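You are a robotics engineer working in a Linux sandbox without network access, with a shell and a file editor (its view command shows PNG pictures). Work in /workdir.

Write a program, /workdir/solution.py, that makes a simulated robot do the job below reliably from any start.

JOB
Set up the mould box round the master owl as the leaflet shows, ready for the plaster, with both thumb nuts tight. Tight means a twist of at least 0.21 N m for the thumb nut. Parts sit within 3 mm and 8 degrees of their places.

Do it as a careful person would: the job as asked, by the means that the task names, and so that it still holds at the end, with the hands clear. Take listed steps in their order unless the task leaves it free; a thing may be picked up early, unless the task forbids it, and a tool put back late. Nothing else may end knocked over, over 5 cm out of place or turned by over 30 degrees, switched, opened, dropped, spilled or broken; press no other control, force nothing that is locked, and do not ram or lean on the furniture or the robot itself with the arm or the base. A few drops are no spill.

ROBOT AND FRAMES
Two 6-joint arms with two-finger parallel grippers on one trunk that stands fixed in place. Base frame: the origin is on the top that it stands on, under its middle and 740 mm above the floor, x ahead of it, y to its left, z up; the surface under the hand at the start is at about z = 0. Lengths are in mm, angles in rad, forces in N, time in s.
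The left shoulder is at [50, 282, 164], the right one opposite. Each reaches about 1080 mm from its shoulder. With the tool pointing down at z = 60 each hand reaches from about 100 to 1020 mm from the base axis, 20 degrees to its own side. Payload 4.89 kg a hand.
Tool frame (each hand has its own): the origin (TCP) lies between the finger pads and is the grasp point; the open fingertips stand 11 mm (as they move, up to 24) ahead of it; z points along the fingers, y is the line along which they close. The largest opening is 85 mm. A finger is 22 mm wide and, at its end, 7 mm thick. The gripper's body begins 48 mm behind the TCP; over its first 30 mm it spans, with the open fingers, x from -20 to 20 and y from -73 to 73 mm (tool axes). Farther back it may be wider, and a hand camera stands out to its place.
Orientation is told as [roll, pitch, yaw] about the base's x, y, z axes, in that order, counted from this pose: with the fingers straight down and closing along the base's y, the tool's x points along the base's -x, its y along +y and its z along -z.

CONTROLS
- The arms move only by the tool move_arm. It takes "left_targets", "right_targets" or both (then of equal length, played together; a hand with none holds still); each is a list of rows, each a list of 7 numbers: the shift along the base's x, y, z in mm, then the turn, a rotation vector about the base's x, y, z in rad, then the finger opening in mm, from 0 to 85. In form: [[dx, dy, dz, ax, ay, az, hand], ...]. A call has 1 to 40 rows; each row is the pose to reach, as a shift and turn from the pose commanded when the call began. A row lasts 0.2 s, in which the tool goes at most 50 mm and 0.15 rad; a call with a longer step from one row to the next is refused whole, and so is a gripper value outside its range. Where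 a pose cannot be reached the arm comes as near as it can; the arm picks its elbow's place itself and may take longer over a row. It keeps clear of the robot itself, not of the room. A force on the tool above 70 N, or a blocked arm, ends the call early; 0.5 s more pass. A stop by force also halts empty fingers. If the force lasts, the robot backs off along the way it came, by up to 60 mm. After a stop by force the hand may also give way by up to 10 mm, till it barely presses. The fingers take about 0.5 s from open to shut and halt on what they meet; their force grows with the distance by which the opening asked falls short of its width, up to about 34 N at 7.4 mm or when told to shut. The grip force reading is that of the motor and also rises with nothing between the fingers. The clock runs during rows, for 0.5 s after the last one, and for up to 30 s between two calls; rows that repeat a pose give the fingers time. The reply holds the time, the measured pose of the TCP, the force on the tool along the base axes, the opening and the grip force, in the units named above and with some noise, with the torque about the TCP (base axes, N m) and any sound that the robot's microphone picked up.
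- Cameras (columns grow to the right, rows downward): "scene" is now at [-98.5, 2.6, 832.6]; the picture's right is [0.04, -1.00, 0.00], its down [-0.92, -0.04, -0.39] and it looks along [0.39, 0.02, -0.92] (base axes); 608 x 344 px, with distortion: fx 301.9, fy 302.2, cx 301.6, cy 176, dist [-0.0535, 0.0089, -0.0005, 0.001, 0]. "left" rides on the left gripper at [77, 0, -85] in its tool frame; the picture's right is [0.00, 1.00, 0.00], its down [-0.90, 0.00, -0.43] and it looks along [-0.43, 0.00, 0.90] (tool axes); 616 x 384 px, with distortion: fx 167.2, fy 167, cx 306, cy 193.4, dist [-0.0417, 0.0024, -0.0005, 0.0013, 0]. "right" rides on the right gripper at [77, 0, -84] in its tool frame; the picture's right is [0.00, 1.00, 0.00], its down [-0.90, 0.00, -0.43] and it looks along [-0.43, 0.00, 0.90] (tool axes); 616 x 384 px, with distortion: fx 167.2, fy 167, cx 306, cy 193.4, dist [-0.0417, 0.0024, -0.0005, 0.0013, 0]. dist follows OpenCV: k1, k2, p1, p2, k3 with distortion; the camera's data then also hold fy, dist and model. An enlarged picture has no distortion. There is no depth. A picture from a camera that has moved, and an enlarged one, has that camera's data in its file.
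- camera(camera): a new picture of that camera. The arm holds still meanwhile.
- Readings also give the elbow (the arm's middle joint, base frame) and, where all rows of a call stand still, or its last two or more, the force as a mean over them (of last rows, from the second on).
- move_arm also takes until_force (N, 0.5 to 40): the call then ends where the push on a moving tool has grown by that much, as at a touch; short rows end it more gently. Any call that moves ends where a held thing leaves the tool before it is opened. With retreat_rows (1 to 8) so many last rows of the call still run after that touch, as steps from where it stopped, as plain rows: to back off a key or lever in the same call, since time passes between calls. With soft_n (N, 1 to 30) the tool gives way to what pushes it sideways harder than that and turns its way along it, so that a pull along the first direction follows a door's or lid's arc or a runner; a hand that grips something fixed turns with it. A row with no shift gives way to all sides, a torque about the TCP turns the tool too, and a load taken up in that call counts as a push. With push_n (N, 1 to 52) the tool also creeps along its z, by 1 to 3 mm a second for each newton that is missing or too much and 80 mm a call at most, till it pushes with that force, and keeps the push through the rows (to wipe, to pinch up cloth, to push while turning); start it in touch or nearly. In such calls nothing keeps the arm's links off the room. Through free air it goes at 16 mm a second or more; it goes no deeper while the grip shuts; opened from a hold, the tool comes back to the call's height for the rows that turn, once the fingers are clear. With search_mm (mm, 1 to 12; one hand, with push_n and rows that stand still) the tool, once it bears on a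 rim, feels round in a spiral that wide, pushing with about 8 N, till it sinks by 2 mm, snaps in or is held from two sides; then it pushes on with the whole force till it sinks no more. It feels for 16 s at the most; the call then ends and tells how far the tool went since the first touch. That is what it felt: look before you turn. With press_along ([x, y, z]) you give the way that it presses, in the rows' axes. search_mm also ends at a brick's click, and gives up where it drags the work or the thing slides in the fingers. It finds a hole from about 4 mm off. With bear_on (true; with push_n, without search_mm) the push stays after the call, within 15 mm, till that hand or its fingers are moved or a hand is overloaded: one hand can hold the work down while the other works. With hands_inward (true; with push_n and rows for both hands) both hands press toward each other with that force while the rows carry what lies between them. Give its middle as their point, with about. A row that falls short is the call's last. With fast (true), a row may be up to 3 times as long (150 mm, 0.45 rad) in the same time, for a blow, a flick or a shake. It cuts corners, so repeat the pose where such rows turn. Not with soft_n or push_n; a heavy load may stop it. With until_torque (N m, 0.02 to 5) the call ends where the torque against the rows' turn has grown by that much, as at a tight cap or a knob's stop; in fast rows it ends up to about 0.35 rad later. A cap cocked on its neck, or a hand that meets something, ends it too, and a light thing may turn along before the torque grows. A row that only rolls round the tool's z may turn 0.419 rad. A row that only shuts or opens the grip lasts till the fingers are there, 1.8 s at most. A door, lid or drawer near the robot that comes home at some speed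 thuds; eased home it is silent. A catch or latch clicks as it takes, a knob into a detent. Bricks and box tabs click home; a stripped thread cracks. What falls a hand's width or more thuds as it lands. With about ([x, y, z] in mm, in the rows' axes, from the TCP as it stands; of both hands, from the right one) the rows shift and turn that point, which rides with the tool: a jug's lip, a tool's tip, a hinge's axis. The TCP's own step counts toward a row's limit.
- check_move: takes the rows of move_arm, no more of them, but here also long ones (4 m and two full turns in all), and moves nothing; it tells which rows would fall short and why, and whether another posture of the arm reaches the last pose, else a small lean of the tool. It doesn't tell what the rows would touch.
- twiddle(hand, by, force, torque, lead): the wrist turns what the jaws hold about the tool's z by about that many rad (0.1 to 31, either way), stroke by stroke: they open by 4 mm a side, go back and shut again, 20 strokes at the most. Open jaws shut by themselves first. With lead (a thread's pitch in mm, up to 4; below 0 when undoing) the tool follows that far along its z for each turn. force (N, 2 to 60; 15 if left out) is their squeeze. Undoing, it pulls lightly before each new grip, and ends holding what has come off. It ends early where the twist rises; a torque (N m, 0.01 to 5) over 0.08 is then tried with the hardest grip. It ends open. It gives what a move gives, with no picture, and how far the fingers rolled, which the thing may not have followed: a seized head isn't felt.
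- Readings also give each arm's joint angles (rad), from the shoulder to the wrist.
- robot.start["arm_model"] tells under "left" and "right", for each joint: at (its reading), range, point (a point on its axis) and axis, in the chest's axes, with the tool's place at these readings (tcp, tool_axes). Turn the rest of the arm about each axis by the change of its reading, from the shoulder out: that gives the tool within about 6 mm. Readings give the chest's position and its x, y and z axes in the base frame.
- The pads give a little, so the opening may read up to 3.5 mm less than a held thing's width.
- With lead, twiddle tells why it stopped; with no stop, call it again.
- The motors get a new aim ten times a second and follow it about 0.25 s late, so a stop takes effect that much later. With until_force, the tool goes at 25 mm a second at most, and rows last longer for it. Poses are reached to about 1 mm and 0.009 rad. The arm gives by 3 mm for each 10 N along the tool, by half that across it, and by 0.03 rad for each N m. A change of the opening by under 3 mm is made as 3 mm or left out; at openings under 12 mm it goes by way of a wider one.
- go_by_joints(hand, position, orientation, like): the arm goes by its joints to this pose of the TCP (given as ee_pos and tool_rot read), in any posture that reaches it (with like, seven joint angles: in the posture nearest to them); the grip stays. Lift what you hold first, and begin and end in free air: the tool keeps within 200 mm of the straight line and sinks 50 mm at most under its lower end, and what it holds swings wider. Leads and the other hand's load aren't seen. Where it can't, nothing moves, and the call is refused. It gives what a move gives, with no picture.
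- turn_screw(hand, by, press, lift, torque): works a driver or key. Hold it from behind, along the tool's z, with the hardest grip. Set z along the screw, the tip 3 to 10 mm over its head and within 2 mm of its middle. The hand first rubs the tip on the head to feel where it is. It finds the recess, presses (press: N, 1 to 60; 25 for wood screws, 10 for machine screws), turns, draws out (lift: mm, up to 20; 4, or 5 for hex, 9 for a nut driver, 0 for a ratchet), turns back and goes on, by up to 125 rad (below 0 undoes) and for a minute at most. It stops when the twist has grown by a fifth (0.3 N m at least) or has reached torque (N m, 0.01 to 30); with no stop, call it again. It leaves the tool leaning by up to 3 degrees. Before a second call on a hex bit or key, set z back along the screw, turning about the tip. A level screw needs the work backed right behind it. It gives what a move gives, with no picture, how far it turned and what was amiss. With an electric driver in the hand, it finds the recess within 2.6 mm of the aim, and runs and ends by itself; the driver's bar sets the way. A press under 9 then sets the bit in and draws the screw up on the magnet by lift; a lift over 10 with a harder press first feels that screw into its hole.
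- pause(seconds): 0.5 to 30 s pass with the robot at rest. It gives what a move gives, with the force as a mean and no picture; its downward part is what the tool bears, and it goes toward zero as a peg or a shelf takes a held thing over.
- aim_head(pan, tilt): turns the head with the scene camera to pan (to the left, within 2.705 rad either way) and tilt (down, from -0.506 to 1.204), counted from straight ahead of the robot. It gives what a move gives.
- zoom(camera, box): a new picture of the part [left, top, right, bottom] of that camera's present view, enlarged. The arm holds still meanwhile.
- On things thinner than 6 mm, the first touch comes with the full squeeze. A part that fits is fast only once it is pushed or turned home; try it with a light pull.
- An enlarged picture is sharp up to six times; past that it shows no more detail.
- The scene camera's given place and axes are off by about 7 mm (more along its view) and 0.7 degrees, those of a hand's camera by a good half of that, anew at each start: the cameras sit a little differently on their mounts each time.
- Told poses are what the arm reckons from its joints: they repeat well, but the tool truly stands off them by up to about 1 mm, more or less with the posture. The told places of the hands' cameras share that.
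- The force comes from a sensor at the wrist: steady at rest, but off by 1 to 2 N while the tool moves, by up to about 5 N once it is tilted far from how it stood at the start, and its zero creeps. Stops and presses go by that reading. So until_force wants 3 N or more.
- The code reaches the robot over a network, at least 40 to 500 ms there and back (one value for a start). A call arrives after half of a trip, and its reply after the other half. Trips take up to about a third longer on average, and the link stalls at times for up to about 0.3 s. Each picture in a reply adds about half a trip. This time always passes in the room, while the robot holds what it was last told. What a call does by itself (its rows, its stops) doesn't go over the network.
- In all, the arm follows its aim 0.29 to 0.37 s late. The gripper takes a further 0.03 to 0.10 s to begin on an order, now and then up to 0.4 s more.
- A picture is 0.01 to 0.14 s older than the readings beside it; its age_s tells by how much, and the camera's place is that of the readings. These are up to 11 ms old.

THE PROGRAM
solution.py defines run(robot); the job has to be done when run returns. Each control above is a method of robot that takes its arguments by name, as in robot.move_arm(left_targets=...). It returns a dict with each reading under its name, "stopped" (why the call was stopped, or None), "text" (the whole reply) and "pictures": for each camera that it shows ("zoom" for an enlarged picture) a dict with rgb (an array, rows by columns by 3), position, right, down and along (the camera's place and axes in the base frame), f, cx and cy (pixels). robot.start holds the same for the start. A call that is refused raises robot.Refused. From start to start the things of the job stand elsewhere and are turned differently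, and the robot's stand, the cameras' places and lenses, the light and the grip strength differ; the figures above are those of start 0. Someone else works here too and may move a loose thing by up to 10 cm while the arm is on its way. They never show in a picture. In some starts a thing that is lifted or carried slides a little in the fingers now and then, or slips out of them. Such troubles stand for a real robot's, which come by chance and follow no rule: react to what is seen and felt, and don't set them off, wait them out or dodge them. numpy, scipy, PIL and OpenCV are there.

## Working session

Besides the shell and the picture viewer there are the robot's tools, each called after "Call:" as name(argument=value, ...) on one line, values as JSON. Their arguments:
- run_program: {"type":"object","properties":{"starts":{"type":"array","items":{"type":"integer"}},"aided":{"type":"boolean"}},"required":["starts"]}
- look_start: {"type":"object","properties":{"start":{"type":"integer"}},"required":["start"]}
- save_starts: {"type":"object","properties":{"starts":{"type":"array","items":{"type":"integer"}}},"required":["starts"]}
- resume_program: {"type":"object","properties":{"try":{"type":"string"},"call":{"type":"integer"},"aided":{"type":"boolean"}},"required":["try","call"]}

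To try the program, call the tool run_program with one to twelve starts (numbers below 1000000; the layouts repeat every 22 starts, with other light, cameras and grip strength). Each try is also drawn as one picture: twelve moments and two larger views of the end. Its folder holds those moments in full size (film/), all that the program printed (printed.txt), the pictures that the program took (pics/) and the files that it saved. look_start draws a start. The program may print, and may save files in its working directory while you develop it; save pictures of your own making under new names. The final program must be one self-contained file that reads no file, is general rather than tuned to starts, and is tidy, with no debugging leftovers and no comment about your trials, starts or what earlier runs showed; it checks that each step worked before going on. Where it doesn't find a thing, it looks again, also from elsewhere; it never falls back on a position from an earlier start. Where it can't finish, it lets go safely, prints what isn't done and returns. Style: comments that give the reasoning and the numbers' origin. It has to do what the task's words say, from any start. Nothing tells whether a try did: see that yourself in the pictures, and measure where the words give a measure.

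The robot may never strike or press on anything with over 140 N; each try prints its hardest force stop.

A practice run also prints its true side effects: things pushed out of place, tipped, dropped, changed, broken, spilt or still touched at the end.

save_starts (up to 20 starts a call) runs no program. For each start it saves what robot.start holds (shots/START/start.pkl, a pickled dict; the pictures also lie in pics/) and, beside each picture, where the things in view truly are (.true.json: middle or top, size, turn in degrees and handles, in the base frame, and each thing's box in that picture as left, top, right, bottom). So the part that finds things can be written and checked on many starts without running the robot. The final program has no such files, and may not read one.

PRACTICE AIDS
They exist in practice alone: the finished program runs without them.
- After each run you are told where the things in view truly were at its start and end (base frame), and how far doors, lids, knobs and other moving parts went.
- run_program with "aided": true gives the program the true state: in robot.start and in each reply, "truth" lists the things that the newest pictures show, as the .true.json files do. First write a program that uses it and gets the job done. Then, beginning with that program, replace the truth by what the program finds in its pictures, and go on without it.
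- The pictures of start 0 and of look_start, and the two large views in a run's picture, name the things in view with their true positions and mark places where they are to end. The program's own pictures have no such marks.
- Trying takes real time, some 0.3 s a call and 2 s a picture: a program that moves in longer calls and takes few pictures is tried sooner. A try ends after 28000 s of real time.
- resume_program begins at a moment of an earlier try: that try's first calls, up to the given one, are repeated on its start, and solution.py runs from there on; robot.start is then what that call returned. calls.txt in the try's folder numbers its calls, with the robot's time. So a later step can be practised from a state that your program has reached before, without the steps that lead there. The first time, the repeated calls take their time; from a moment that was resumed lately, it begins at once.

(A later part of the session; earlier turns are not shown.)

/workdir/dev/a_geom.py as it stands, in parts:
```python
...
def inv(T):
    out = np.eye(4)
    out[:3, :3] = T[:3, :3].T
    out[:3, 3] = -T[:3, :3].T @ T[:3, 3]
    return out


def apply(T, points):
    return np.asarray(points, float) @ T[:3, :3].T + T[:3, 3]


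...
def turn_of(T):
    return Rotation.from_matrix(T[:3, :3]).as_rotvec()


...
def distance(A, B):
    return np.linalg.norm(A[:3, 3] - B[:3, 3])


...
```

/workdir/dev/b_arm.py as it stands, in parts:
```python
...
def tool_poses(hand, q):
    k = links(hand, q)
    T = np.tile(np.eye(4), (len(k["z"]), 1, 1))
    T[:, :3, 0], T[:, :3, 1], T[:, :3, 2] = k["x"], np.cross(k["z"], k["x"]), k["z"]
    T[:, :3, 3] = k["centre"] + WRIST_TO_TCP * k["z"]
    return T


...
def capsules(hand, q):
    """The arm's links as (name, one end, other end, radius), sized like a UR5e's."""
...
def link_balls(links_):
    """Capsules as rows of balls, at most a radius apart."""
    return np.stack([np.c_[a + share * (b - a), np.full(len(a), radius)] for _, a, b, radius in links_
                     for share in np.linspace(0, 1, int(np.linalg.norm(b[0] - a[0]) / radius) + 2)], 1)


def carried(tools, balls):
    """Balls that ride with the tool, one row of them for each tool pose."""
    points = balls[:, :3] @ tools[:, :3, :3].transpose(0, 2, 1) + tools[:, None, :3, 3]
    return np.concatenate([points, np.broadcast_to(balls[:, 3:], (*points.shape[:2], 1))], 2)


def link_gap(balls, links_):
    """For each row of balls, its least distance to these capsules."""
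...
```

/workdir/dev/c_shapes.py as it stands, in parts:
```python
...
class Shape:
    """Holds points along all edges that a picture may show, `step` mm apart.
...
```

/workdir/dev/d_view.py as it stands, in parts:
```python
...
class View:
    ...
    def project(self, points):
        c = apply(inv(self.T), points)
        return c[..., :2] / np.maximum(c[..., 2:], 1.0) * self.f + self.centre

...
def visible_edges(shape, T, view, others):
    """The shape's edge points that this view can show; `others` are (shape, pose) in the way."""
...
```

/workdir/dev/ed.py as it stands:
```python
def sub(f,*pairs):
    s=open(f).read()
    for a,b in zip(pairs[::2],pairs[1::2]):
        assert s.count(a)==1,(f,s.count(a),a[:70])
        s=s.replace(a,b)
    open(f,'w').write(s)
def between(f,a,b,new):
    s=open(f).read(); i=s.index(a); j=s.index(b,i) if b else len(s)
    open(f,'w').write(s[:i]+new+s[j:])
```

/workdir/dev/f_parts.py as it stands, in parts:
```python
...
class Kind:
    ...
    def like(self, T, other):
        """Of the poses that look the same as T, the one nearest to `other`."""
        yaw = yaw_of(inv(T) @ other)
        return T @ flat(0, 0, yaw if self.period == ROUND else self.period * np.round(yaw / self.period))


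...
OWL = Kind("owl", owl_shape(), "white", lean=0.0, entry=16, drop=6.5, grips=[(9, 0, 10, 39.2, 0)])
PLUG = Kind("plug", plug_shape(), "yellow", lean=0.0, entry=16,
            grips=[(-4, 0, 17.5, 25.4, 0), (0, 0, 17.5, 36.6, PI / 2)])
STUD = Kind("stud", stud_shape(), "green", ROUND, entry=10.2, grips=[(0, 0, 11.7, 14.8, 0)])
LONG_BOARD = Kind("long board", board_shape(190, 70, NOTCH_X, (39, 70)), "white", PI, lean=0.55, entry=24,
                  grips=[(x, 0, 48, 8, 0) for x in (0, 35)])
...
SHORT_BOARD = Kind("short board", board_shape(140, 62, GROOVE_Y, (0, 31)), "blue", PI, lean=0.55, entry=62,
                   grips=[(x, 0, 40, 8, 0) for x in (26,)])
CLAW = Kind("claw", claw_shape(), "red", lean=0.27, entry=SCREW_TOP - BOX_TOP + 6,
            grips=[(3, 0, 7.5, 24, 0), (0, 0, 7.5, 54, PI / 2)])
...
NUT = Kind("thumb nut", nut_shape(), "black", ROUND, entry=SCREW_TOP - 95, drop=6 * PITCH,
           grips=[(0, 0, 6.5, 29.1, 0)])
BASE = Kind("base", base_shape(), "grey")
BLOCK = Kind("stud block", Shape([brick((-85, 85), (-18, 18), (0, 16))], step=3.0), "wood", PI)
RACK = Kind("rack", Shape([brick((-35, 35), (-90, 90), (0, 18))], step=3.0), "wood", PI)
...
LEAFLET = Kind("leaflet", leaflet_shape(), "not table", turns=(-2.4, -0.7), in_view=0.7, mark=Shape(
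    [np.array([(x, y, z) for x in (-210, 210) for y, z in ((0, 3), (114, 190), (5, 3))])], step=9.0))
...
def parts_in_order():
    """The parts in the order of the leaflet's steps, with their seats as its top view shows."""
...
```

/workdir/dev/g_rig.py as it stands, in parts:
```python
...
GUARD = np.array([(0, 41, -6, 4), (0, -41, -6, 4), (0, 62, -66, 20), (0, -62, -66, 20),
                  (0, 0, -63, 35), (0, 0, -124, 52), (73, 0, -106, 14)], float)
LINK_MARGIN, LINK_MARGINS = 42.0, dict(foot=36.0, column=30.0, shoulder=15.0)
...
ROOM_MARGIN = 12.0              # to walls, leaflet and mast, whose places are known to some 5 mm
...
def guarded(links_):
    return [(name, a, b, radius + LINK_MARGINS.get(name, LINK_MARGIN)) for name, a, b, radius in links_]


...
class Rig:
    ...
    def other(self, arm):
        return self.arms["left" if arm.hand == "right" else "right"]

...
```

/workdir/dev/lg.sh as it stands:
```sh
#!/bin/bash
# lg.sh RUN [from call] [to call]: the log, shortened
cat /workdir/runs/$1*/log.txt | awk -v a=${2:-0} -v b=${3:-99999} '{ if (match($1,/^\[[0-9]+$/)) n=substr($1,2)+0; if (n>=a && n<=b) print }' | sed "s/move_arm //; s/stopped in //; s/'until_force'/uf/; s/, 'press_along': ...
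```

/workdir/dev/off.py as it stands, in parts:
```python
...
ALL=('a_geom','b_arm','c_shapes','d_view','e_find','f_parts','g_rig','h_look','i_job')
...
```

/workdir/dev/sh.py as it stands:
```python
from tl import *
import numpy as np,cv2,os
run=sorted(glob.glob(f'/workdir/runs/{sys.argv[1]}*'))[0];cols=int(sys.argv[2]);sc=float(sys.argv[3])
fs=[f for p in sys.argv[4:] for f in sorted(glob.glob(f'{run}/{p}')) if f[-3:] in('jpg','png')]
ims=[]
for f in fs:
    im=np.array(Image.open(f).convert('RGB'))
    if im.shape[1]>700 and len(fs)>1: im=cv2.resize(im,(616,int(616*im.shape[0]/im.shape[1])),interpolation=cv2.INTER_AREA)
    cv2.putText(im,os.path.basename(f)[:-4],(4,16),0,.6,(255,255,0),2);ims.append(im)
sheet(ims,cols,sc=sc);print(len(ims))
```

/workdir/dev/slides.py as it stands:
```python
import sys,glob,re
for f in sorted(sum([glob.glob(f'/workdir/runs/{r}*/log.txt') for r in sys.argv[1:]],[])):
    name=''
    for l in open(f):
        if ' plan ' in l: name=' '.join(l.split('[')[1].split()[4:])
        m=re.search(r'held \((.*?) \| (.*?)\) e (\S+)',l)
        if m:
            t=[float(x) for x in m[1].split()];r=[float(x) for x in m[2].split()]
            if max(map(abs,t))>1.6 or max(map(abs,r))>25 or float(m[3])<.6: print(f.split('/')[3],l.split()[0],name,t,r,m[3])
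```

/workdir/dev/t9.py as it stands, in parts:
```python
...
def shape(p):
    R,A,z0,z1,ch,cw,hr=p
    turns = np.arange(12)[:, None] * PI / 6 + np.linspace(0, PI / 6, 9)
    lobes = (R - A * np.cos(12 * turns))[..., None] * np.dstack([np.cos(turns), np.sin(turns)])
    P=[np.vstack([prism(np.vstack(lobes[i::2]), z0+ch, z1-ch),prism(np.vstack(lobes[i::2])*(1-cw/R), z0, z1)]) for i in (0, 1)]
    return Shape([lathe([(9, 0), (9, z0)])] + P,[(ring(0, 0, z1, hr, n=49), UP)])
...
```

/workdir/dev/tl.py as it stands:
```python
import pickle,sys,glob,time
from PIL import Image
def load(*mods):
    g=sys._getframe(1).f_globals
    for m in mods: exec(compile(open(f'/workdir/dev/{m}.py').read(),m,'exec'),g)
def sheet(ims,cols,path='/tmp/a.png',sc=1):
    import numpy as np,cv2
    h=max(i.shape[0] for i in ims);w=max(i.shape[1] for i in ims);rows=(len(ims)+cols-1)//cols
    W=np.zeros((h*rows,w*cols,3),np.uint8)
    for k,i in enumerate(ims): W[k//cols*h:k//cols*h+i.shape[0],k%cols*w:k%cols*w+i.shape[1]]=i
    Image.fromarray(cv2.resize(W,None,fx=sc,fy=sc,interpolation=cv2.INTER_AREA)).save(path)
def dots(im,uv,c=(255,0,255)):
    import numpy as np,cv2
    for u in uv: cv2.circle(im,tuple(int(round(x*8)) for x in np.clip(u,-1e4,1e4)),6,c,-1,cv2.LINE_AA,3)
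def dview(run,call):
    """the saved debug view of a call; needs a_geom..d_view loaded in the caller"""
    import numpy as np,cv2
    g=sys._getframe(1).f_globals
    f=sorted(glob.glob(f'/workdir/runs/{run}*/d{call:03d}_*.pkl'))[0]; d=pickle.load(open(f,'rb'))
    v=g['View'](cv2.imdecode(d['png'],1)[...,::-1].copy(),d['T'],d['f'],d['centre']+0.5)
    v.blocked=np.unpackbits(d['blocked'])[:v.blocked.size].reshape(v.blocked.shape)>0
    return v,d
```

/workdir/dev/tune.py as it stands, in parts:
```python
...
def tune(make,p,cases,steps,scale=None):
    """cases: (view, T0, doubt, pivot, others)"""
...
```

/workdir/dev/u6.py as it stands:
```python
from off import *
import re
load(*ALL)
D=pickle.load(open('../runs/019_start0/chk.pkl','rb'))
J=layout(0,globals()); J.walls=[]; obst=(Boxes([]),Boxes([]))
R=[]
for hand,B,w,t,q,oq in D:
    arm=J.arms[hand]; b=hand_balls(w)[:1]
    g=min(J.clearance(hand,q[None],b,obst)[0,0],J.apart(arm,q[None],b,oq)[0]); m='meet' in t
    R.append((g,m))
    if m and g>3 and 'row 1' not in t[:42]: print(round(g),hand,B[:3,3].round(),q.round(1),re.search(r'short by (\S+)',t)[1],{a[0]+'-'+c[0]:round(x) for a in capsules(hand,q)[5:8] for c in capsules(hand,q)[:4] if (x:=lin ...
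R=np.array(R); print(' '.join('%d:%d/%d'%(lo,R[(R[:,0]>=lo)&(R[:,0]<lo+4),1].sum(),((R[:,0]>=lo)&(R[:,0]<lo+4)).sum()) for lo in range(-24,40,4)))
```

Call:
run_program(starts=[6,7,10,11], aided=true)

```text
start 6: the program ran to its end; ended at 923 s after 488 calls; force stops 0; side effects: none; picture: runs/020_start6/film.png
truly, at the start (base frame, mm): mould base middle [331.0, -37.0, 57.0], turned -96.0 degrees; long mould board middle [349.0, 227.0, 41.0], turned -76.0 degrees; short mould board middle [259.0, 205.0, 37.0], turned -76.0 degrees; long mould board middle [393.0, 237.0, 41.0], turned -76.0 degrees; short mould board middle [304.0, 216.0, 37.0], turned -76.0 degrees; clay bed half middle [192.0, -488.0, 8.0], turned -107.0 degrees; clay bed half middle [253.0, -298.0, 8.0], turned -93.0 degrees; master owl middle [170.0, -92.0, 19.0], turned 59.0 degrees; register stud middle [571.0, -429.0, 12.0], turned 39.0 degrees; register stud middle [455.0, -27.0, 12.0], turned -47.0 degrees; register stud middle [468.0, -88.0, 12.0], turned -59.0 degrees; clamp claw middle [333.0, -280.0, 9.0], turned 48.0 degrees; clamp claw middle [341.0, -468.0, 9.0], turned -109.0 degrees; thumb nut middle [197.0, 143.0, 9.0], turned 11.0 degrees; thumb nut middle [458.0, 147.0, 9.0], turned -72.0 degrees; mould leaflet middle [624.0, -42.0, 133.0], turned -92.0 degrees
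truly, at the end (base frame, mm): mould base middle [329.0, -37.0, 57.0], turned -96.0 degrees; long mould board middle [280.0, -32.0, 49.0], turned -96.0 degrees; short mould board middle [337.0, 36.0, 53.0], turned -6.0 degrees; long mould board middle [379.0, -43.0, 49.0], turned -96.0 degrees; short mould board middle [322.0, -111.0, 53.0], turned 174.0 degrees; clay bed half middle [307.0, -34.0, 30.0], turned -96.0 degrees; clay bed half middle [352.0, -39.0, 30.0], turned -96.0 degrees; master owl middle [331.0, -26.0, 41.0], turned -96.0 degrees; pouring plug middle [324.0, -88.0, 35.0], turned -96.0 degrees; register stud middle [357.0, -90.0, 40.0], turned 38.0 degrees; register stud middle [302.0, 20.0, 40.0], turned -52.0 degrees; register stud middle [368.0, 14.0, 40.0], turned -147.0 degrees; register stud middle [292.0, -83.0, 40.0], turned -43.0 degrees; clamp claw middle [338.0, 51.0, 87.0], turned 84.0 degrees; clamp claw middle [320.0, -125.0, 87.0], turned -96.0 degrees; thumb nut middle [319.0, -134.0, 104.0], turned -58.0 degrees
Trying again: the fingers closed to 0.0 mm on the thumb nut.
The mould box is set up, with both thumb nuts tight.
[488] END 923 s xxxxxxxxxxxxxxxx

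start 7: the program ran to its end; ended at 967 s after 449 calls; force stops 0; side effects: none; picture: runs/020_start7/film.png
truly, at the start (base frame, mm): mould base middle [151.0, 96.0, 57.0], turned 91.0 degrees; long mould board middle [413.0, 276.0, 41.0], turned -80.0 degrees; short mould board middle [322.0, 260.0, 37.0], turned -80.0 degrees; long mould board middle [458.0, 284.0, 41.0], turned -80.0 degrees; short mould board middle [367.0, 268.0, 37.0], turned -80.0 degrees; clay bed half middle [67.0, -132.0, 8.0], turned 110.0 degrees; clay bed half middle [347.0, -196.0, 8.0], turned -123.0 degrees; master owl middle [434.0, 30.0, 19.0], turned 133.0 degrees; pouring plug middle [326.0, 3.0, 13.0], turned 146.0 degrees; register stud middle [455.0, -66.0, 12.0], turned 123.0 degrees; register stud middle [258.0, -309.0, 12.0], turned 164.0 degrees; register stud middle [386.0, -43.0, 12.0], turned -89.0 degrees; clamp claw middle [89.0, -279.0, 9.0], turned -148.0 degrees; clamp claw middle [505.0, -372.0, 9.0], turned -100.0 degrees; mould leaflet middle [610.0, 86.0, 133.0], turned -88.0 degrees; stud block middle [442.0, -195.0, 8.0], turned -90.0 degrees
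truly, at the end (base frame, mm): mould base middle [151.0, 96.0, 57.0], turned 91.0 degrees; long mould board middle [201.0, 97.0, 49.0], turned -89.0 degrees; short mould board middle [153.0, 23.0, 53.0], turned 1.0 degrees; long mould board middle [102.0, 96.0, 49.0], turned 91.0 degrees; short mould board middle [151.0, 171.0, 53.0], turned 1.0 degrees; clay bed half middle [174.0, 97.0, 30.0], turned 90.0 degrees; clay bed half middle [128.0, 96.0, 30.0], turned 91.0 degrees; master owl middle [151.0, 86.0, 41.0], turned 89.0 degrees; pouring plug middle [150.0, 147.0, 35.0], turned 91.0 degrees; register stud middle [185.0, 43.0, 40.0], turned 120.0 degrees; register stud middle [184.0, 147.0, 40.0], turned -89.0 degrees; clamp claw middle [152.0, 8.0, 87.0], turned -90.0 degrees; clamp claw middle [151.0, 185.0, 87.0], turned 91.0 degrees; thumb nut middle [337.0, 367.0, 9.0], turned -128.0 degrees; thumb nut middle [150.0, 194.0, 104.0], turned -79.0 degrees; board rack middle [390.0, 272.0, 9.0], turned -80.0 degrees
Trying again: there is no room for the arm at its goal.
Trying again: there is no room for the arm at its goal.
Trying again: there is no room for the arm at its goal.
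Trying again: there is no room for the arm at its goal.
Stopped: there is no room for the arm at its goal.
Not in place: thumb nut.
[449] END 966 s xxxxxxxxxxxxxxx.

start 10: the program ran to its end; ended at 922 s after 443 calls; force stops 0; side effects: none; picture: runs/020_start10/film.png
truly, at the start (base frame, mm): mould base middle [330.0, -29.0, 57.0], turned -82.0 degrees; long mould board middle [368.0, 230.0, 41.0], turned -106.0 degrees; short mould board middle [280.0, 256.0, 37.0], turned -106.0 degrees; long mould board middle [412.0, 217.0, 41.0], turned -106.0 degrees; short mould board middle [324.0, 243.0, 37.0], turned -106.0 degrees; clay bed half middle [116.0, -226.0, 8.0], turned -178.0 degrees; clay bed half middle [268.0, -298.0, 8.0], turned -84.0 degrees; master owl middle [370.0, -239.0, 19.0], turned 91.0 degrees; pouring plug middle [185.0, -108.0, 13.0], turned 126.0 degrees; register stud middle [459.0, -159.0, 12.0], turned 127.0 degrees; register stud middle [332.0, -370.0, 12.0], turned 0.0 degrees; register stud middle [339.0, -339.0, 12.0], turned 79.0 degrees; clamp claw middle [373.0, -449.0, 9.0], turned -26.0 degrees; thumb nut middle [221.0, 327.0, 9.0], turned 90.0 degrees; thumb nut middle [143.0, 217.0, 9.0], turned 0.0 degrees; mould leaflet middle [604.0, -121.0, 133.0], turned -90.0 degrees
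truly, at the end (base frame, mm): mould base middle [328.0, -29.0, 57.0], turned -82.0 degrees; long mould board middle [279.0, -36.0, 49.0], turned -82.0 degrees; short mould board middle [319.0, 44.0, 53.0], turned -172.0 degrees; long mould board middle [378.0, -22.0, 49.0], turned -82.0 degrees; short mould board middle [338.0, -103.0, 53.0], turned -172.0 degrees; clay bed half middle [306.0, -32.0, 30.0], turned -83.0 degrees; clay bed half middle [351.0, -26.0, 30.0], turned -82.0 degrees; master owl middle [327.0, -17.0, 41.0], turned -83.0 degrees; pouring plug middle [335.0, -80.0, 35.0], turned -83.0 degrees; register stud middle [289.0, 20.0, 40.0], turned 137.0 degrees; register stud middle [368.0, -74.0, 40.0], turned 76.0 degrees; register stud middle [354.0, 29.0, 40.0], turned 28.0 degrees; clamp claw middle [340.0, -118.0, 87.0], turned -82.0 degrees; clamp claw middle [316.0, 59.0, 87.0], turned 97.0 degrees; thumb nut middle [342.0, -126.0, 104.0], turned 10.0 degrees; thumb nut middle [315.0, 68.0, 104.0], turned -48.0 degrees
Trying again: there is no room for the arm at its goal.
Trying again: there is no room for the arm at its goal.
Trying again: there is no room for the arm at its goal.
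The mould box is set up, with both thumb nuts tight.
[443] END 922 s xxxxxxxxxxxxxxxx

start 11: the program ran to its end; ended at 1005 s after 497 calls; force stops 0; side effects: none; picture: runs/020_start11/film.png
truly, at the start (base frame, mm): mould base middle [208.0, 81.0, 57.0], turned 175.0 degrees; long mould board middle [409.0, 298.0, 41.0], turned -91.0 degrees; short mould board middle [317.0, 300.0, 37.0], turned -91.0 degrees; long mould board middle [455.0, 297.0, 41.0], turned -91.0 degrees; short mould board middle [363.0, 299.0, 37.0], turned -91.0 degrees; clay bed half middle [93.0, -268.0, 8.0], turned 85.0 degrees; clay bed half middle [308.0, -126.0, 8.0], turned -87.0 degrees; master owl middle [540.0, -173.0, 19.0], turned -180.0 degrees; pouring plug middle [227.0, -347.0, 13.0], turned -161.0 degrees; register stud middle [395.0, -12.0, 12.0], turned -135.0 degrees; register stud middle [487.0, -25.0, 12.0], turned 114.0 degrees; register stud middle [313.0, -295.0, 12.0], turned 45.0 degrees; clamp claw middle [237.0, -252.0, 9.0], turned 32.0 degrees; clamp claw middle [67.0, -90.0, 9.0], turned -166.0 degrees; thumb nut middle [464.0, 149.0, 9.0], turned -111.0 degrees; thumb nut middle [240.0, 303.0, 9.0], turned -2.0 degrees
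truly, at the end (base frame, mm): mould base middle [207.0, 82.0, 57.0], turned 175.0 degrees; long mould board middle [212.0, 131.0, 49.0], turned -5.0 degrees; short mould board middle [281.0, 74.0, 53.0], turned -95.0 degrees; long mould board middle [203.0, 32.0, 49.0], turned 175.0 degrees; short mould board middle [134.0, 89.0, 53.0], turned 85.0 degrees; clay bed half middle [209.0, 104.0, 30.0], turned 175.0 degrees; clay bed half middle [205.0, 59.0, 30.0], turned 175.0 degrees; master owl middle [221.0, 80.0, 41.0], turned 175.0 degrees; pouring plug middle [157.0, 86.0, 35.0], turned 175.0 degrees; register stud middle [258.0, 43.0, 40.0], turned -58.0 degrees; register stud middle [264.0, 109.0, 40.0], turned 34.0 degrees; register stud middle [160.0, 119.0, 40.0], turned 84.0 degrees; clamp claw middle [118.0, 89.0, 87.0], turned 174.0 degrees; clamp claw middle [296.0, 73.0, 87.0], turned -5.0 degrees; thumb nut middle [110.0, 91.0, 104.0], turned -178.0 degrees; thumb nut middle [305.0, 73.0, 104.0], turned -30.0 degrees
The mould box is set up, with both thumb nuts tight.
[497] END 1005 s xxxxxxxxxxxxxxxx
```

```bash
cd /workdir/dev; ./lg.sh 020_start7 | tail -22; echo; ./lg.sh 020_start10 | grep -B4 -A1 TROUBLE | head -30; grep -h CHECK_MOVE ../runs/020*/log.txt | cut -c1-200 | head; grep -c ASIDE ../runs/020*/log.txt; grep -h PECKS ../runs/020*/log.txt | awk '{print $4}' | sort | uniq -c; python slides.py 020 | cut -c1-120
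```

```text
[431 934s] {uf: 5} z 29.50 F [-0.3, 1.1, 0.3] M [-0.22, -0.01, 0.05] w 44.5 | 
[432 936s] grip 29.6 30.8 [-0.3, 1.6, 1.0]
[433 938s] free place 0.7s [336.17 367.57 0. ]
[433 938s] route 3 0.7s
[436 944s] held (-0.36 0.03 0.15 | 0 8 4) e 0.77 w 29.6 off seat (-227.87 343.85 -45.56 | -6 -11 -0)
[438 948s] {uf: 3} z 29.70 F [-0.6, -0.9, 1.9] M [0.0, -0.04, 0.01] w 29.6 | row 8: TOUCH
[438 948s] let go at (-227.55 343.31 -95.14 | -0 0 0)
[440 951s] plan 0.3s 15 thumb nut [336. 368. 0.] ('right', 'lean', 0.0, 'open', 45.1, 'park', [-0.45, 1.6], 'seat')
[440 951s] TROUBLE there is no room for the arm at its goal
[440 951s] route None 0.0s
[441 954s] {uf: 15} z 145.80 F [-0.6, 0.0, 0.8] M [-0.07, -0.05, -0.02] w 36.9 | 
[441 954s] plan 0.3s 15 thumb nut [336. 368. 0.] ('right', 'lean', 0.0, 'open', 45.1, 'park', [-0.45, 1.6], 'seat')
[441 954s] TROUBLE there is no room for the arm at its goal
[441 954s] route None 0.0s
[441 954s] plan 0.3s 15 thumb nut [336. 368. 0.] ('right', 'lean', 0.0, 'open', 45.1, 'park', [-0.45, 1.6], 'seat')
[441 954s] TROUBLE there is no room for the arm at its goal
[441 954s] route None 0.0s
[441 954s] plan 0.2s 15 thumb nut [336. 368. 0.] ('right', 'lean', 0.0, 'open', 45.1, 'park', [-0.45, 1.6], 'seat')
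[441 954s] TROUBLE there is no room for the arm at its goal
[441 954s] route None 0.0s
[443 957s] route 3 0.7s
[449 966s] END 966 s xxxxxxxxxxxxxxx.

[385 499s] CHECK 13 claw True (-0.29 0.29 -0.63 | -10 -6 -8) e 0.97
[385 499s] plan 0.2s 14 thumb nut [221. 326. 0.] ('right', 'lean', 0.0, 'open', 45.1, 'park', [-0.05, 1.6], 'seat')
[388 503s] sight thumb nut (-0.48 1.10 -0.00 | -0 0 35) q 0.83
[388 503s] plan 0.4s 14 thumb nut [221. 327. -0.] ('right', 'lean', 0.0, 'open', 45.1, 'park', [0.0, 0.5], 'seat')
[388 503s] TROUBLE there is no room for the arm at its goal
[388 503s] route None 0.0s
[389 507s] {uf: 15} z 150.60 F [0.1, 0.1, -1.0] M [-0.01, 0.01, 0.0] w 44.9 | 
[389 507s] plan 0.5s 14 thumb nut [221. 327. -0.] ('right', 'lean', 0.0, 'open', 45.1, 'park', [0.0, 0.5], 'seat')
[389 507s] TROUBLE there is no room for the arm at its goal
[389 507s] route None 0.0s
[389 507s] plan 0.4s 14 thumb nut [221. 327. -0.] ('right', 'lean', 0.0, 'open', 45.1, 'park', [0.0, 0.5], 'seat')
[389 507s] TROUBLE there is no room for the arm at its goal
[389 507s] route None 0.0s
../runs/020_start10/log.txt:0
../runs/020_start11/log.txt:3
../runs/020_start6/log.txt:4
../runs/020_start7/log.txt:2
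     59 1
      1 16
      2 2
      1 4
020_start10 [104 1 clay half [0.14, 0.09, 0.1] [1.0, -63.0, -12.0] 0.99
020_start10 [152 3 plug [-1.68, 0.39, 0.13] [2.0, -2.0, -20.0] 0.94
020_start11 [201 4 stud [1.69, -1.39, 0.08] [1.0, 6.0, -1.0] 0.91
020_start6 [140 2 owl [0.61, -0.96, -0.73] [-0.0, 43.0, -12.0] 0.79
020_start6 [394 12 claw [-0.6, 0.06, 0.09] [-0.0, 30.0, 1.0] 0.99
020_start7 [116 2 owl [-0.15, -0.48, -0.57] [2.0, 38.0, 3.0] 0.69
020_start7 [162 4 stud [1.99, -0.63, 0.63] [0.0, 5.0, -1.0] 0.93
020_start7 [254 8 long board [-1.7, 0.39, -0.59] [-1.0, -58.0, 1.0] 0.93
020_start7 [257 8 long board [-0.8, 0.12, -0.09] [-0.0, 51.0, -2.0] 1.00
020_start7 [348 12 claw [-1.24, -0.31, 5.33] [1.0, 47.0, 4.0] 0.94
```

```bash
cd /workdir/dev; cat > /tmp/p.py <<'EOF'
from ed import *
between('g_rig.py','def guarded(','class Arm','''def guarded(links_, less=0.0):
    return [(name, a, b, radius + LINK_MARGINS.get(name, LINK_MARGIN) - less) for name, a, b, radius in links_]


def whole_arm(hand, q):
    """The links' capsules and, as very short ones, the hand's guard."""
    balls = carried(tool_poses(hand, q), GUARD).transpose(1, 0, 2)
    return capsules(hand, q) + [("hand", ball[:, :3], ball[:, :3] + 1e-3, ball[0, 3]) for ball in balls]


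''')
between('g_rig.py','''        tools, its_tool = tool_poses''','    # Ways from','''        mine, its = whole_arm(arm.hand, q), whole_arm(other.hand, other_q)
        my_hand = carried(tool_poses(arm.hand, q), balls)
        its_hand = carried(tool_poses(other.hand, other_q), other.balls())
        # Of two links' margins, the smaller one counts.
        return np.minimum.reduce([link_gap(link_balls(guarded(mine[2:], LINK_MARGIN)), guarded(its)),
                                  link_gap(my_hand, its) - ROOM_MARGIN, link_gap(its_hand, mine) - ROOM_MARGIN])

''')
EOF
PYTHONPATH=. python /tmp/p.py; python u6.py | tail -1; grep -n "PECKS \(16\|4\|2\)" ../runs/020*/log.txt; for r in 6 7 10 11; do ./lg.sh 020_start$r | grep -B24 -A6 "PECKS 16" | cut -c1-150; done
```

```text
-24:14/14 -20:15/15 -16:51/53 -12:60/62 -8:51/58 -4:18/57 0:5/50 4:1/66 8:0/66 12:0/58 16:0/39 20:0/40 24:0/219 28:0/0 32:0/0 36:0/0
../runs/020_start11/log.txt:186:[343 463s]   PECKS 16
../runs/020_start6/log.txt:112:[237 294s]   PECKS 2
../runs/020_start6/log.txt:160:[308 374s]   PECKS 4
../runs/020_start7/log.txt:155:[282 364s]   PECKS 2
[299 402s] plan 0.4s 9 long board [408. 298. 6.] ('left', 'lean', 0.0, 'open', 24, 'park', [-0.45, 1.6], 'seat')
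[302 408s] {uf: 5} z 79.00 F [-0.4, 0.0, 0.2] M [-0.01, -0.03, 0.02] w 24.0 | 
[303 409s] grip 8.0 43.8 [0.3, 0.3, 0.2]
[307 416s] base (-0.55 0.20 -0.17 | -1 2 0) z 0.11 e 0.91
[308 416s] held (1.07 -0.26 -0.12 | -3 7 -2) e 1.00 w 8.0 off seat (-3.18 0.96 49.12 | 8 12 -2)
[310 418s] base (0.14 -0.23 -0.06 | -0 -0 -0) z 0.05 e 0.87
[311 418s] held (0.64 0.16 0.31 | 1 9 1) e 0.99 w 8.0 off seat (-0.31 -0.10 31.04 | -0 11 6)
[312 420s] lined up (-0.10 -0.10 26.13 | -0 4 -3)
[313 423s] {uf: 5} z 91.40 F [-1.4, -0.1, -0.3] M [0.03, -0.02, 0.02] w 8.0 | row 12: TOUCH
[315 425s] {uf: 5} z 92.70 F [-0.1, -0.4, 0.4] M [0.01, -0.08, -0.02] w 8.0 | row 3: TOUCH
[317 428s] {uf: 5} z 93.20 F [-2.3, 0.1, 0.2] M [-0.01, 0.02, 0.0] w 8.0 | row 4: TOUCH
[319 431s] {uf: 5} z 90.80 F [-1.4, -0.3, -1.0] M [0.03, 0.09, -0.02] w 8.0 | row 4: TOUCH
[321 433s] {uf: 5} z 92.80 F [-0.4, -0.1, -0.5] M [0.0, -0.11, 0.01] w 8.0 | row 3: TOUCH
[323 436s] {uf: 5} z 92.50 F [-1.0, -0.4, -0.3] M [-0.02, -0.04, -0.01] w 8.0 | row 3: TOUCH
[325 439s] {uf: 5} z 92.60 F [-0.1, 0.3, -0.9] M [0.02, -0.02, -0.02] w 8.0 | row 4: TOUCH
[327 441s] {uf: 5} z 92.80 F [0.0, -0.4, -0.9] M [0.04, 0.0, 0.01] w 8.0 | row 4: TOUCH
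[329 444s] {uf: 5} z 90.40 F [-0.4, 0.0, -0.8] M [0.0, -0.05, 0.0] w 8.0 | row 5: TOUCH
[331 446s] {uf: 5} z 92.30 F [-2.7, -0.1, -1.7] M [0.02, 0.24, -0.02] w 8.0 | row 3: TOUCH
[333 449s] {uf: 5} z 91.40 F [-0.7, 0.2, 1.1] M [-0.02, -0.14, 0.01] w 8.0 | row 4: TOUCH
[335 452s] {uf: 5} z 93.10 F [-0.3, 0.9, -1.1] M [0.01, -0.1, 0.02] w 8.0 | row 3: TOUCH
[337 454s] {uf: 5} z 91.30 F [-1.1, -0.5, 0.0] M [-0.04, -0.1, 0.03] w 8.0 | row 4: TOUCH
[339 457s] {uf: 5} z 92.00 F [-0.5, 0.1, -0.9] M [0.04, -0.07, -0.02] w 8.0 | row 3: TOUCH
[341 460s] {uf: 5} z 91.90 F [-0.4, -1.0, -0.7] M [-0.09, -0.07, -0.05] w 8.0 | row 4: TOUCH
[343 463s] {uf: 5} z 88.70 F [0.1, 0.9, 0.3] M [0.07, 0.05, -0.01] w 8.0 | row 5: TOUCH
[343 463s] PECKS 16
[343 463s] let go at (-1.58 -0.73 1.33 | -3 7 -1)
[346 465s] base (-0.03 0.18 -0.20 | 0 0 -1) z -0.15 e 0.92
[347 465s] CHECK 9 long board True (-0.90 0.18 -0.32 | 4 5 2) e 1.00
[347 465s] plan 0.2s 10 short board [361. 299. 6.] ('left', 'lean', 0.0, 'open', 24, 'park', [-0.45, 1.6], 'seat')
[350 470s] sight short board (-0.10 -0.83 -0.00 | -3 1 1) q 1.00
[350 470s] plan 0.2s 10 short board [360. 299. 6.] ('left', 'lean', 0.0, 'open', 24, 'park', [-0.45, 1.6], 'seat')
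```

```bash
cd /workdir/dev; ./lg.sh 020_start6 232 238 | cut -c1-130;  ./lg.sh 020_start6 298 309 | cut -c1-130; ./lg.sh 020_start7 277 283 | cut -c1-130; grep -h ASIDE ../runs/020_start{6,11}/log.txt | cut -c1-130; grep -h "CHECK " ../runs/020*/log.txt | sed 's/[()|]//g' | awk '{k=$5; n=NF; for(i=0;i<6;i++){v=$(n-7+i); if(v<0)v=-v; if(v>m[k,i])m[k,i]=v}; if(!(k in e)||$n<e[k])e[k]=$n} END{for(k in e)print k,m[k,0],m[k,1],m[k,2],m[k,3],m[k,4],m[k,5],"e",e[k]}'
```

```text
[232 288s] base (0.16 0.05 -0.19 | -1 -1 0) z -0.30 e 0.96
[233 288s] held (-0.04 -0.17 0.05 | -0 0 0) e 1.00 w 14.3 off seat (-0.63 -0.05 16.98 | 5 1 -0)
[234 290s] lined up (0.57 -0.44 12.88 | -3 -1 -0)
[235 291s] {uf: 5} z 74.80 F [0.3, -0.3, 0.5] M [0.07, 0.03, 0.02] w 14.3 | row 4: TOUCH
[237 294s] {uf: 5} z 65.00 F [0.5, -0.6, 0.4] M [0.09, 0.04, 0.01] w 14.3 | row 8: TOUCH
[237 294s] PECKS 2
[237 294s] let go at (0.71 0.28 0.58 | -3 -1 -0)
[299 362s] base (0.21 -0.01 -0.08 | -0 -1 0) z 0.32 e 0.90
[300 362s] held (0.20 0.26 -0.18 | 2 -0 -0) e 0.97 w 8.1 off seat (-0.73 0.31 31.66 | 0 3 1)
[301 364s] lined up (-0.23 0.18 26.66 | -1 3 1)
[302 366s] {uf: 5} z 93.20 F [0.0, 1.0, 0.0] M [-0.02, 0.03, -0.01] w 8.1 | row 10: TOUCH
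[304 369s] {uf: 5} z 92.60 F [-0.1, 0.5, -1.2] M [-0.07, 0.0, 0.03] w 8.1 | row 4: TOUCH
[306 371s] {uf: 5} z 91.60 F [0.0, 0.6, -0.4] M [-0.07, -0.01, -0.01] w 8.1 | row 5: TOUCH
[308 374s] {uf: 5} z 88.40 F [0.0, 0.2, 0.7] M [0.02, -0.01, 0.04] w 8.1 | row 5: TOUCH
[308 374s] PECKS 4
[308 374s] let go at (-1.42 0.23 1.17 | 4 3 -3)
[277 356s] base (0.34 -0.01 -0.13 | 0 -0 0) z -0.25 e 0.86
[278 356s] held (0.09 -0.21 -0.17 | -1 1 0) e 1.00 w 8.0 off seat (-0.28 -0.31 31.30 | 5 7 -5)
[279 358s] lined up (0.38 0.06 27.09 | -5 -2 4)
[280 361s] {uf: 5} z 92.90 F [-0.4, 0.4, -1.2] M [-0.06, -0.06, -0.01] w 8.0 | row 11: TOUCH
[282 364s] {uf: 5} z 87.60 F [-0.4, 0.7, -1.4] M [-0.11, -0.05, -0.02] w 8.0 | row 6: TOUCH
[282 364s] PECKS 2
[282 364s] let go at (0.06 -0.13 1.40 | 5 -2 1)
[90 95s] plan 2.1s 1 clay half [ 215. -495.    0.] ('right', 'lean', 0.52, 'open', 54.4, 'park', [-0.05, 1.6], 'ASIDE')
[93 102s] plan 1.8s 1 clay half [ 213. -494.    0.] ('right', 'lean', 0.52, 'open', 54.4, 'park', [-0.05, 1.6], 'ASIDE')
[149 180s] plan 1.1s 3 plug [ 149. -318.    0.] ('left', 'lean', 0.26, 'open', 52.6, 'park', [1.2, 0.5], 'ASIDE')
[158 193s] plan 1.0s 3 plug [ 149. -317.   -0.] ('left', 'lean', 0.26, 'open', 52.6, 'park', [1.2, 0.5], 'ASIDE')
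[112 138s] plan 0.7s 2 owl [ 539. -175.    0.] ('left', 'lean', 1.0, 'open', 48.2, 'park', [-0.45, 1.6], 'ASIDE')
[128 170s] plan 0.3s 2 owl [ 543. -192.    0.] ('left', 'lean', 0.26, 'open', 55.2, 'park', [-0.45, 1.6], 'ASIDE')
[131 174s] plan 0.3s 2 owl [ 544. -192.   -0.] ('left', 'lean', 0.26, 'open', 55.2, 'park', [-0.45, 1.6], 'ASIDE')
clay 0.69 0.41 0.23 9 3 9 e 0.97
owl 0.88 1.20 1.54 23 42 14 e 0.69
stud 0.65 0.66 1.15 4 12  e 0.98
thumb 0.42 0.37 0.37 5 7  e 0.77
short 1.4 0.90 1.11 4 28 7 e 0.97
long 1.25 0.38 1.20 6 22 2 e 0.96
plug 1.49 0.77 0.56 22 6 17 e 0.92
claw 0.47 0.83 0.77 20 8 8 e 0.97
```

```bash
cd /workdir/dev; cat > u7.py <<'EOF'
from off import *
load(*ALL)
P=parts_in_order()
for name in sys.argv[1:]:
  out=[]
  for f in sorted(glob.glob(f'../runs/0[12]*/d*_check_{name}*.pkl')):
    if f.split('/')[2]<'015': continue
    d=pickle.load(open(f,'rb')); i=d['focus'][0]; part=P[i-4]; T=d['things'][i][1]; base=d['things'][1][1]
    seat=part.kind.like(base@part.seat,T); tool=min((a[0] for a in d['arms'].values()),key=lambda t:distance(t,T))
    e=tool[:3,:3].T@(apply(T,part.kind.shape.middle)-apply(seat,part.kind.shape.middle)); r=tool[:3,:3].T@turn_of(T@inv(seat))*1000
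    out.append([*e,*r])
  out=np.array(out); print(name,len(out),'mean',out.mean(0),'sd',out.std(0))
  if name=='long': print(out[:,0].round(1))
EOF
python u7.py long short clay owl plug stud claw thumb
```

```text
long 22 mean [ 0.37  0.04 -0.38 -0.85  8.82 -0.48] sd [0.31 0.26 0.47 6.33 8.31 1.86]
[ 0.6  0.3  0.7  0.   0.2  0.8  0.3  0.3  0.7  0.   0.5 -0.   0.1  0.2  0.3  0.6  0.7  0.7  0.9 -0.2  0.4  0.1]
short 22 mean [ 0.25  0.12 -0.63 -0.36 13.22 -1.34] sd [0.46 0.39 0.25 2.3  5.61 4.56]
clay 23 mean [ 0.04  0.02 -0.07  0.28  0.63  0.92] sd [0.34 0.27 0.1  3.64 1.24 3.9 ]
owl 11 mean [-0.42 -0.   -1.2   6.18 21.87 -1.74] sd [ 0.59  0.64  0.24 13.98 20.43 17.27]
plug 11 mean [-0.26  0.18  0.24 -5.97 -4.02 -4.52] sd [ 0.68  0.46  0.33 10.72  3.03  7.29]
stud 44 mean [ 0.08 -0.01 -0.98 -1.06 -2.78  0.01] sd [0.41 0.31 0.16 1.68 6.11 0.04]
claw 21 mean [ 0.36 -0.09  0.53 -0.22 -7.82 -1.83] sd [0.33 0.33 0.22 3.96 8.12 6.33]
thumb 13 mean [ 0.37 -0.07 -0.02 -1.07 18.53 -0.04] sd [ 0.35  0.13  0.4  18.04 37.11  2.55]
```

```bash
cd /workdir/dev; cat tune.py; ls ../runs/020_start11/*long*jpg; python sh.py 020_start11 2 1.4 'd311*' 'd347*' 'd310*' 'd301*'
```

```text
from off import *
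load(*ALL)
def tune(make,p,cases,steps,scale=None):
    """cases: (view, T0, doubt, pivot, others)"""
    p=np.array(p,float)
    def cost(p):
        s=make(*p);c=0;Ts=[]
        for v,T0,doubt,pivot,others in cases:
            T,_=fit(s,T0,v,doubt,1.5,others,pivot); Ts.append(T)
            P,D=visible_edges(s,T,v,others);px,n,o,f=edge_offsets(P,D,T,v,7)
            c+=np.mean(np.log1p((np.where(f,o,5)/1.0)**2))
        return c/len(cases),Ts
    best,Ts=cost(p)
    for st in steps:
        for j in range(len(p)):
            for sg in(1,-1):
                while 1:
                    q=p.copy();q[j]+=sg*st*(scale[j] if scale else 1);c,T2=cost(q)
                    if c<best-2e-3: best,p,Ts=c,q,T2
                    else: break
        print(round(best,3),p.round(2).tolist(),flush=True)
    return p,Ts
def crop(v,shape,T,k,others=(),n=400):
    u=v.project(apply(T,shape.middle)); k=k/v.pixels_per_mm(T[:3,3])
    M=np.float32([[k,0,n/2-k*u[0]],[0,k,n/2-k*u[1]]])
    im=cv2.warpAffine((255*(v.rgb/255.)**.6).astype(np.uint8),M,(n,n),flags=cv2.INTER_CUBIC)
    dots(im,v.project(apply(T,visible_edges(shape,T,v,others)[0]))@M[:,:2].T+M[:,2]); return im
../runs/020_start11/d278_sight_long_board.jpg
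../runs/020_start11/d287_held_long_board.jpg
../runs/020_start11/d290_held_long_board.jpg
../runs/020_start11/d296_check_long_board.jpg
../runs/020_start11/d299_sight_long_board.jpg
../runs/020_start11/d308_held_long_board.jpg
../runs/020_start11/d311_held_long_board.jpg
../runs/020_start11/d347_check_long_board.jpg
3
```

View /tmp/a.png

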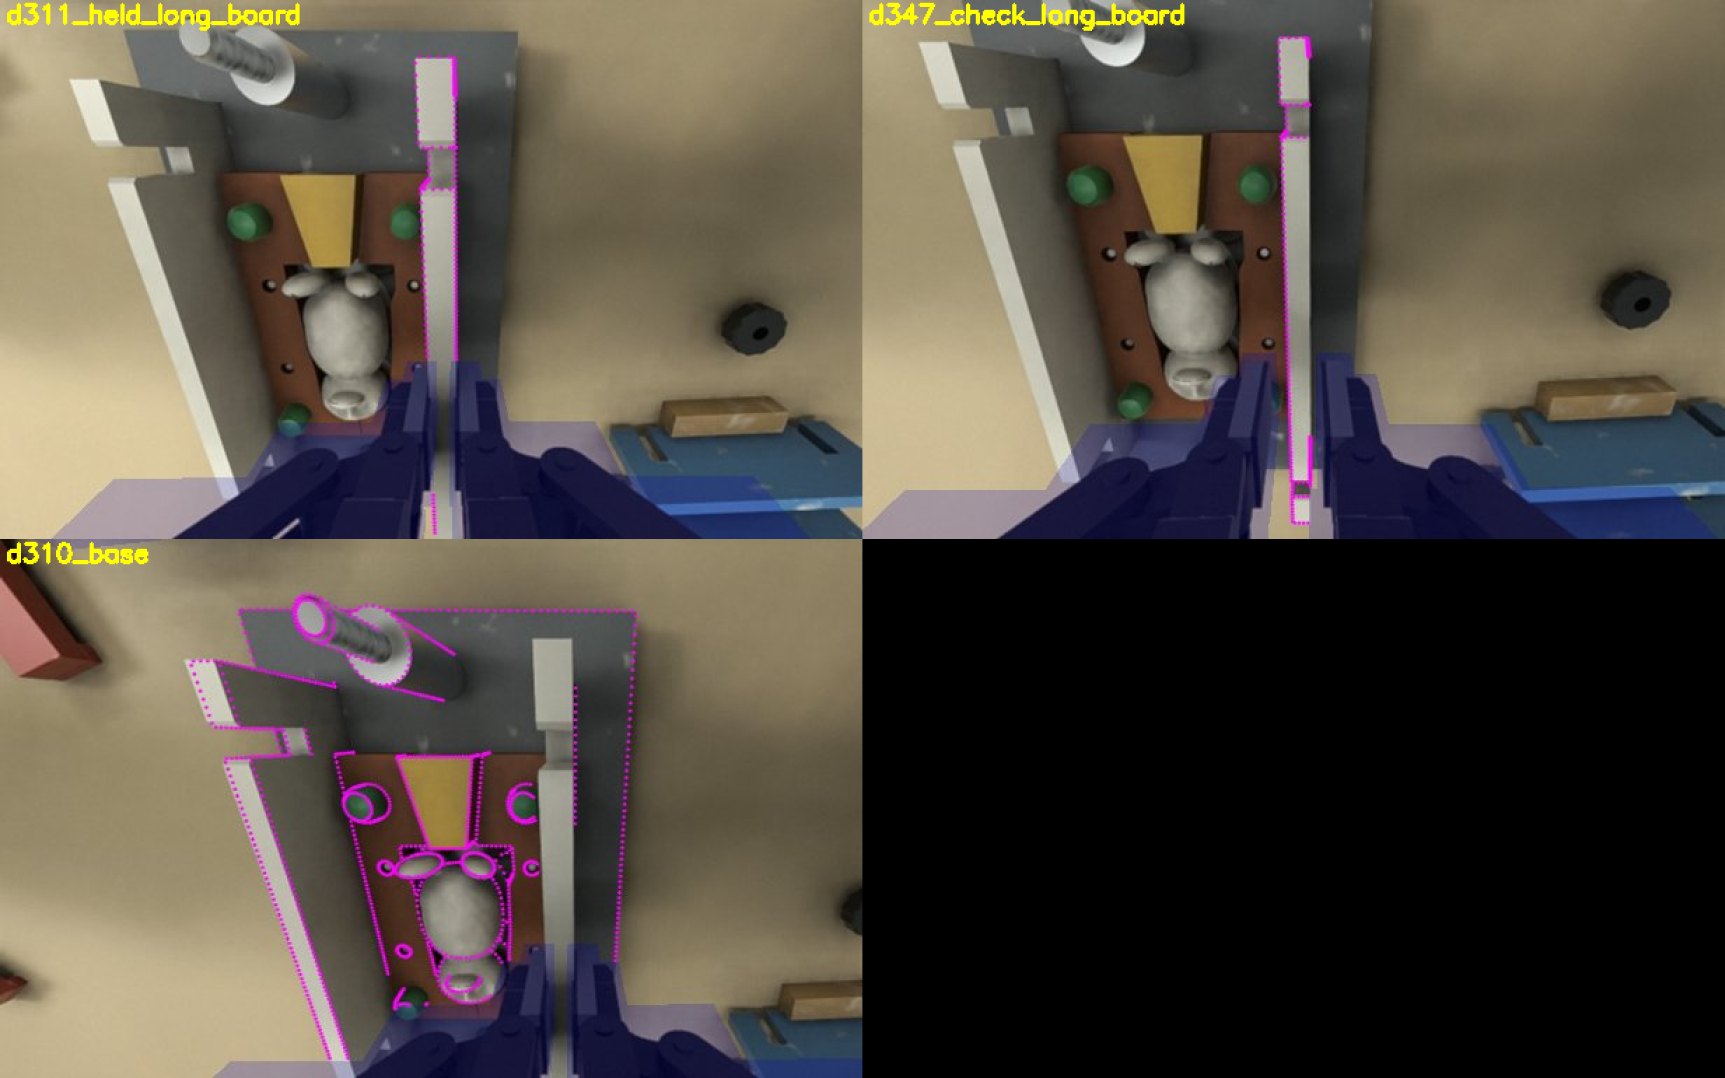

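```bash
cd /workdir/dev; cat > u8.py <<'EOF'
from tune import *
def board(length,height,half,notch_at,slot,depth,fw,fd,top):
    """notches from the top (top=1) or the bottom"""
    def z(d): return height-d if top else d
    def pc(out): return np.array([(x,y,z(d)) for x,d in out for y in(-half,half)])
    L=length/2;a,b=notch_at-slot,notch_at+slot
    return Shape([pc([(-L,depth),(L,depth),(L,height),(-L,height)]),pc([(s*x,d) for s in(-1,1) for x,d in((a,depth),(a,fd),(a-fw,0))])]+[pc([(s*b,depth),(s*b,fd),(s*(b+fw),0),(s*L,0),(s*L,depth)]) for s in(-1,1)],step=1.0)
P=parts_in_order(); KS={k.name:k for k in (OWL,PLUG,STUD,LONG_BOARD,SHORT_BOARD,CLAW,NUT,BASE,BLOCK,RACK,LEAFLET)}
kinds=[LEAFLET,BASE,RACK,BLOCK]+[p.kind for p in P]
def cases(name,pat,idx,n):
    out=[]
    fs=[f for f in sorted(glob.glob(f'../runs/0[12]*/d*_{pat}*.pkl')) if f.split('/')[2]>='018']
    for f in fs[::max(1,len(fs)//n)]:
        v,d=dview(f.split('/')[2],int(f.split('/')[3][1:4])); base=d['things'][1][1]
        for i in (d['focus'][:1] if idx is None else idx):
            T=d['things'][i][1]; part=P[i-4]; seat=part.kind.like(base@part.seat,T)
            if distance(seat,T)>3: continue
            others=[(kinds[j].shape,t[1]) for j,t in enumerate(d['things']) if j!=i and t[1] is not None and distance(t[1],T)<200]
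            out.append((v,seat,(0.6,0.4,0.15,0.01,0.002,0.004),seat,others))
    return out
if sys.argv[1]=='long':
    C=cases('long','check_long',None,8)+cases('long','check_short',[12,13],4); print(len(C))
    p,Ts=tune(lambda *p:board(*p,1),[190,70,4,74,4.35,31,1.5,2],C,(.4,.15),[2,1,.5,1,1,2,1,2]); S=board(*p,1)
else:
    C=cases('short','check_short',None,8)+cases('short','check_claw',[14,15],4); print(len(C))
    p,Ts=tune(lambda *p:board(*p,0),[140,62,4,50,4.35,31,1.5,2],C,(.4,.15),[2,1,.5,1,1,2,1,2]); S=board(*p,0)
ims=[]
for (v,seat,_,_,o),T in list(zip(C,Ts))[::3]:
    im=v.rgb.copy(); im=cv2.resize(im,None,fx=1.5,fy=1.5); dots(im,(v.project(apply(T,visible_edges(S,T,v,o)[0][::2]))+.5)*1.5-.5); ims.append(im)
sheet(ims[:4],2,f'/tmp/{sys.argv[1]}.png')
EOF
(python u8.py long & python u8.py short > /tmp/s.txt; wait; cat /tmp/s.txt)
```

```text
24
0.117 [190.0, 70.4, 4.0, 74.0, 4.35, 31.0, 1.5, 2.0]
0.089 [190.0, 70.4, 4.08, 74.0, 4.35, 31.0, 1.5, 2.0]
24Traceback (most recent call last):
  File "/workdir/dev/u8.py", line 26, in <module>
    p,Ts=tune(lambda *p:board(*p,0),[140,62,4,50,4.35,31,1.5,2],C,(.4,.15),[2,1,.5,1,1,2,1,2]); S=board(*p,0)
         ~~~~^^^^^^^^^^^^^^^^^^^^^^^^^^^^^^^^^^^^^^^^^^^^^^^^^^^^^^^^^^^^^^^^^^^^^^^^^^^^^^^^^
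  File "/workdir/dev/tune.py", line 13, in tune
    best,Ts=cost(p)
            ~~~~^^^
  File "/workdir/dev/tune.py", line 10, in cost
    P,D=visible_edges(s,T,v,others);px,n,o,f=edge_offsets(P,D,T,v,7)
                                             ~~~~~~~~~~~~^^^^^^^^^^^
  File "d_view", line 110, in edge_offsets
  File "d_view", line 82, in edges_near
  File "d_view", line 82, in <genexpr>
cv2.error: OpenCV(4.12.0) /io/opencv/modules/imgproc/src/imgwarp.cpp:1703: error: (-215:Assertion failed) !_map1.empty() in function 'remap'
```

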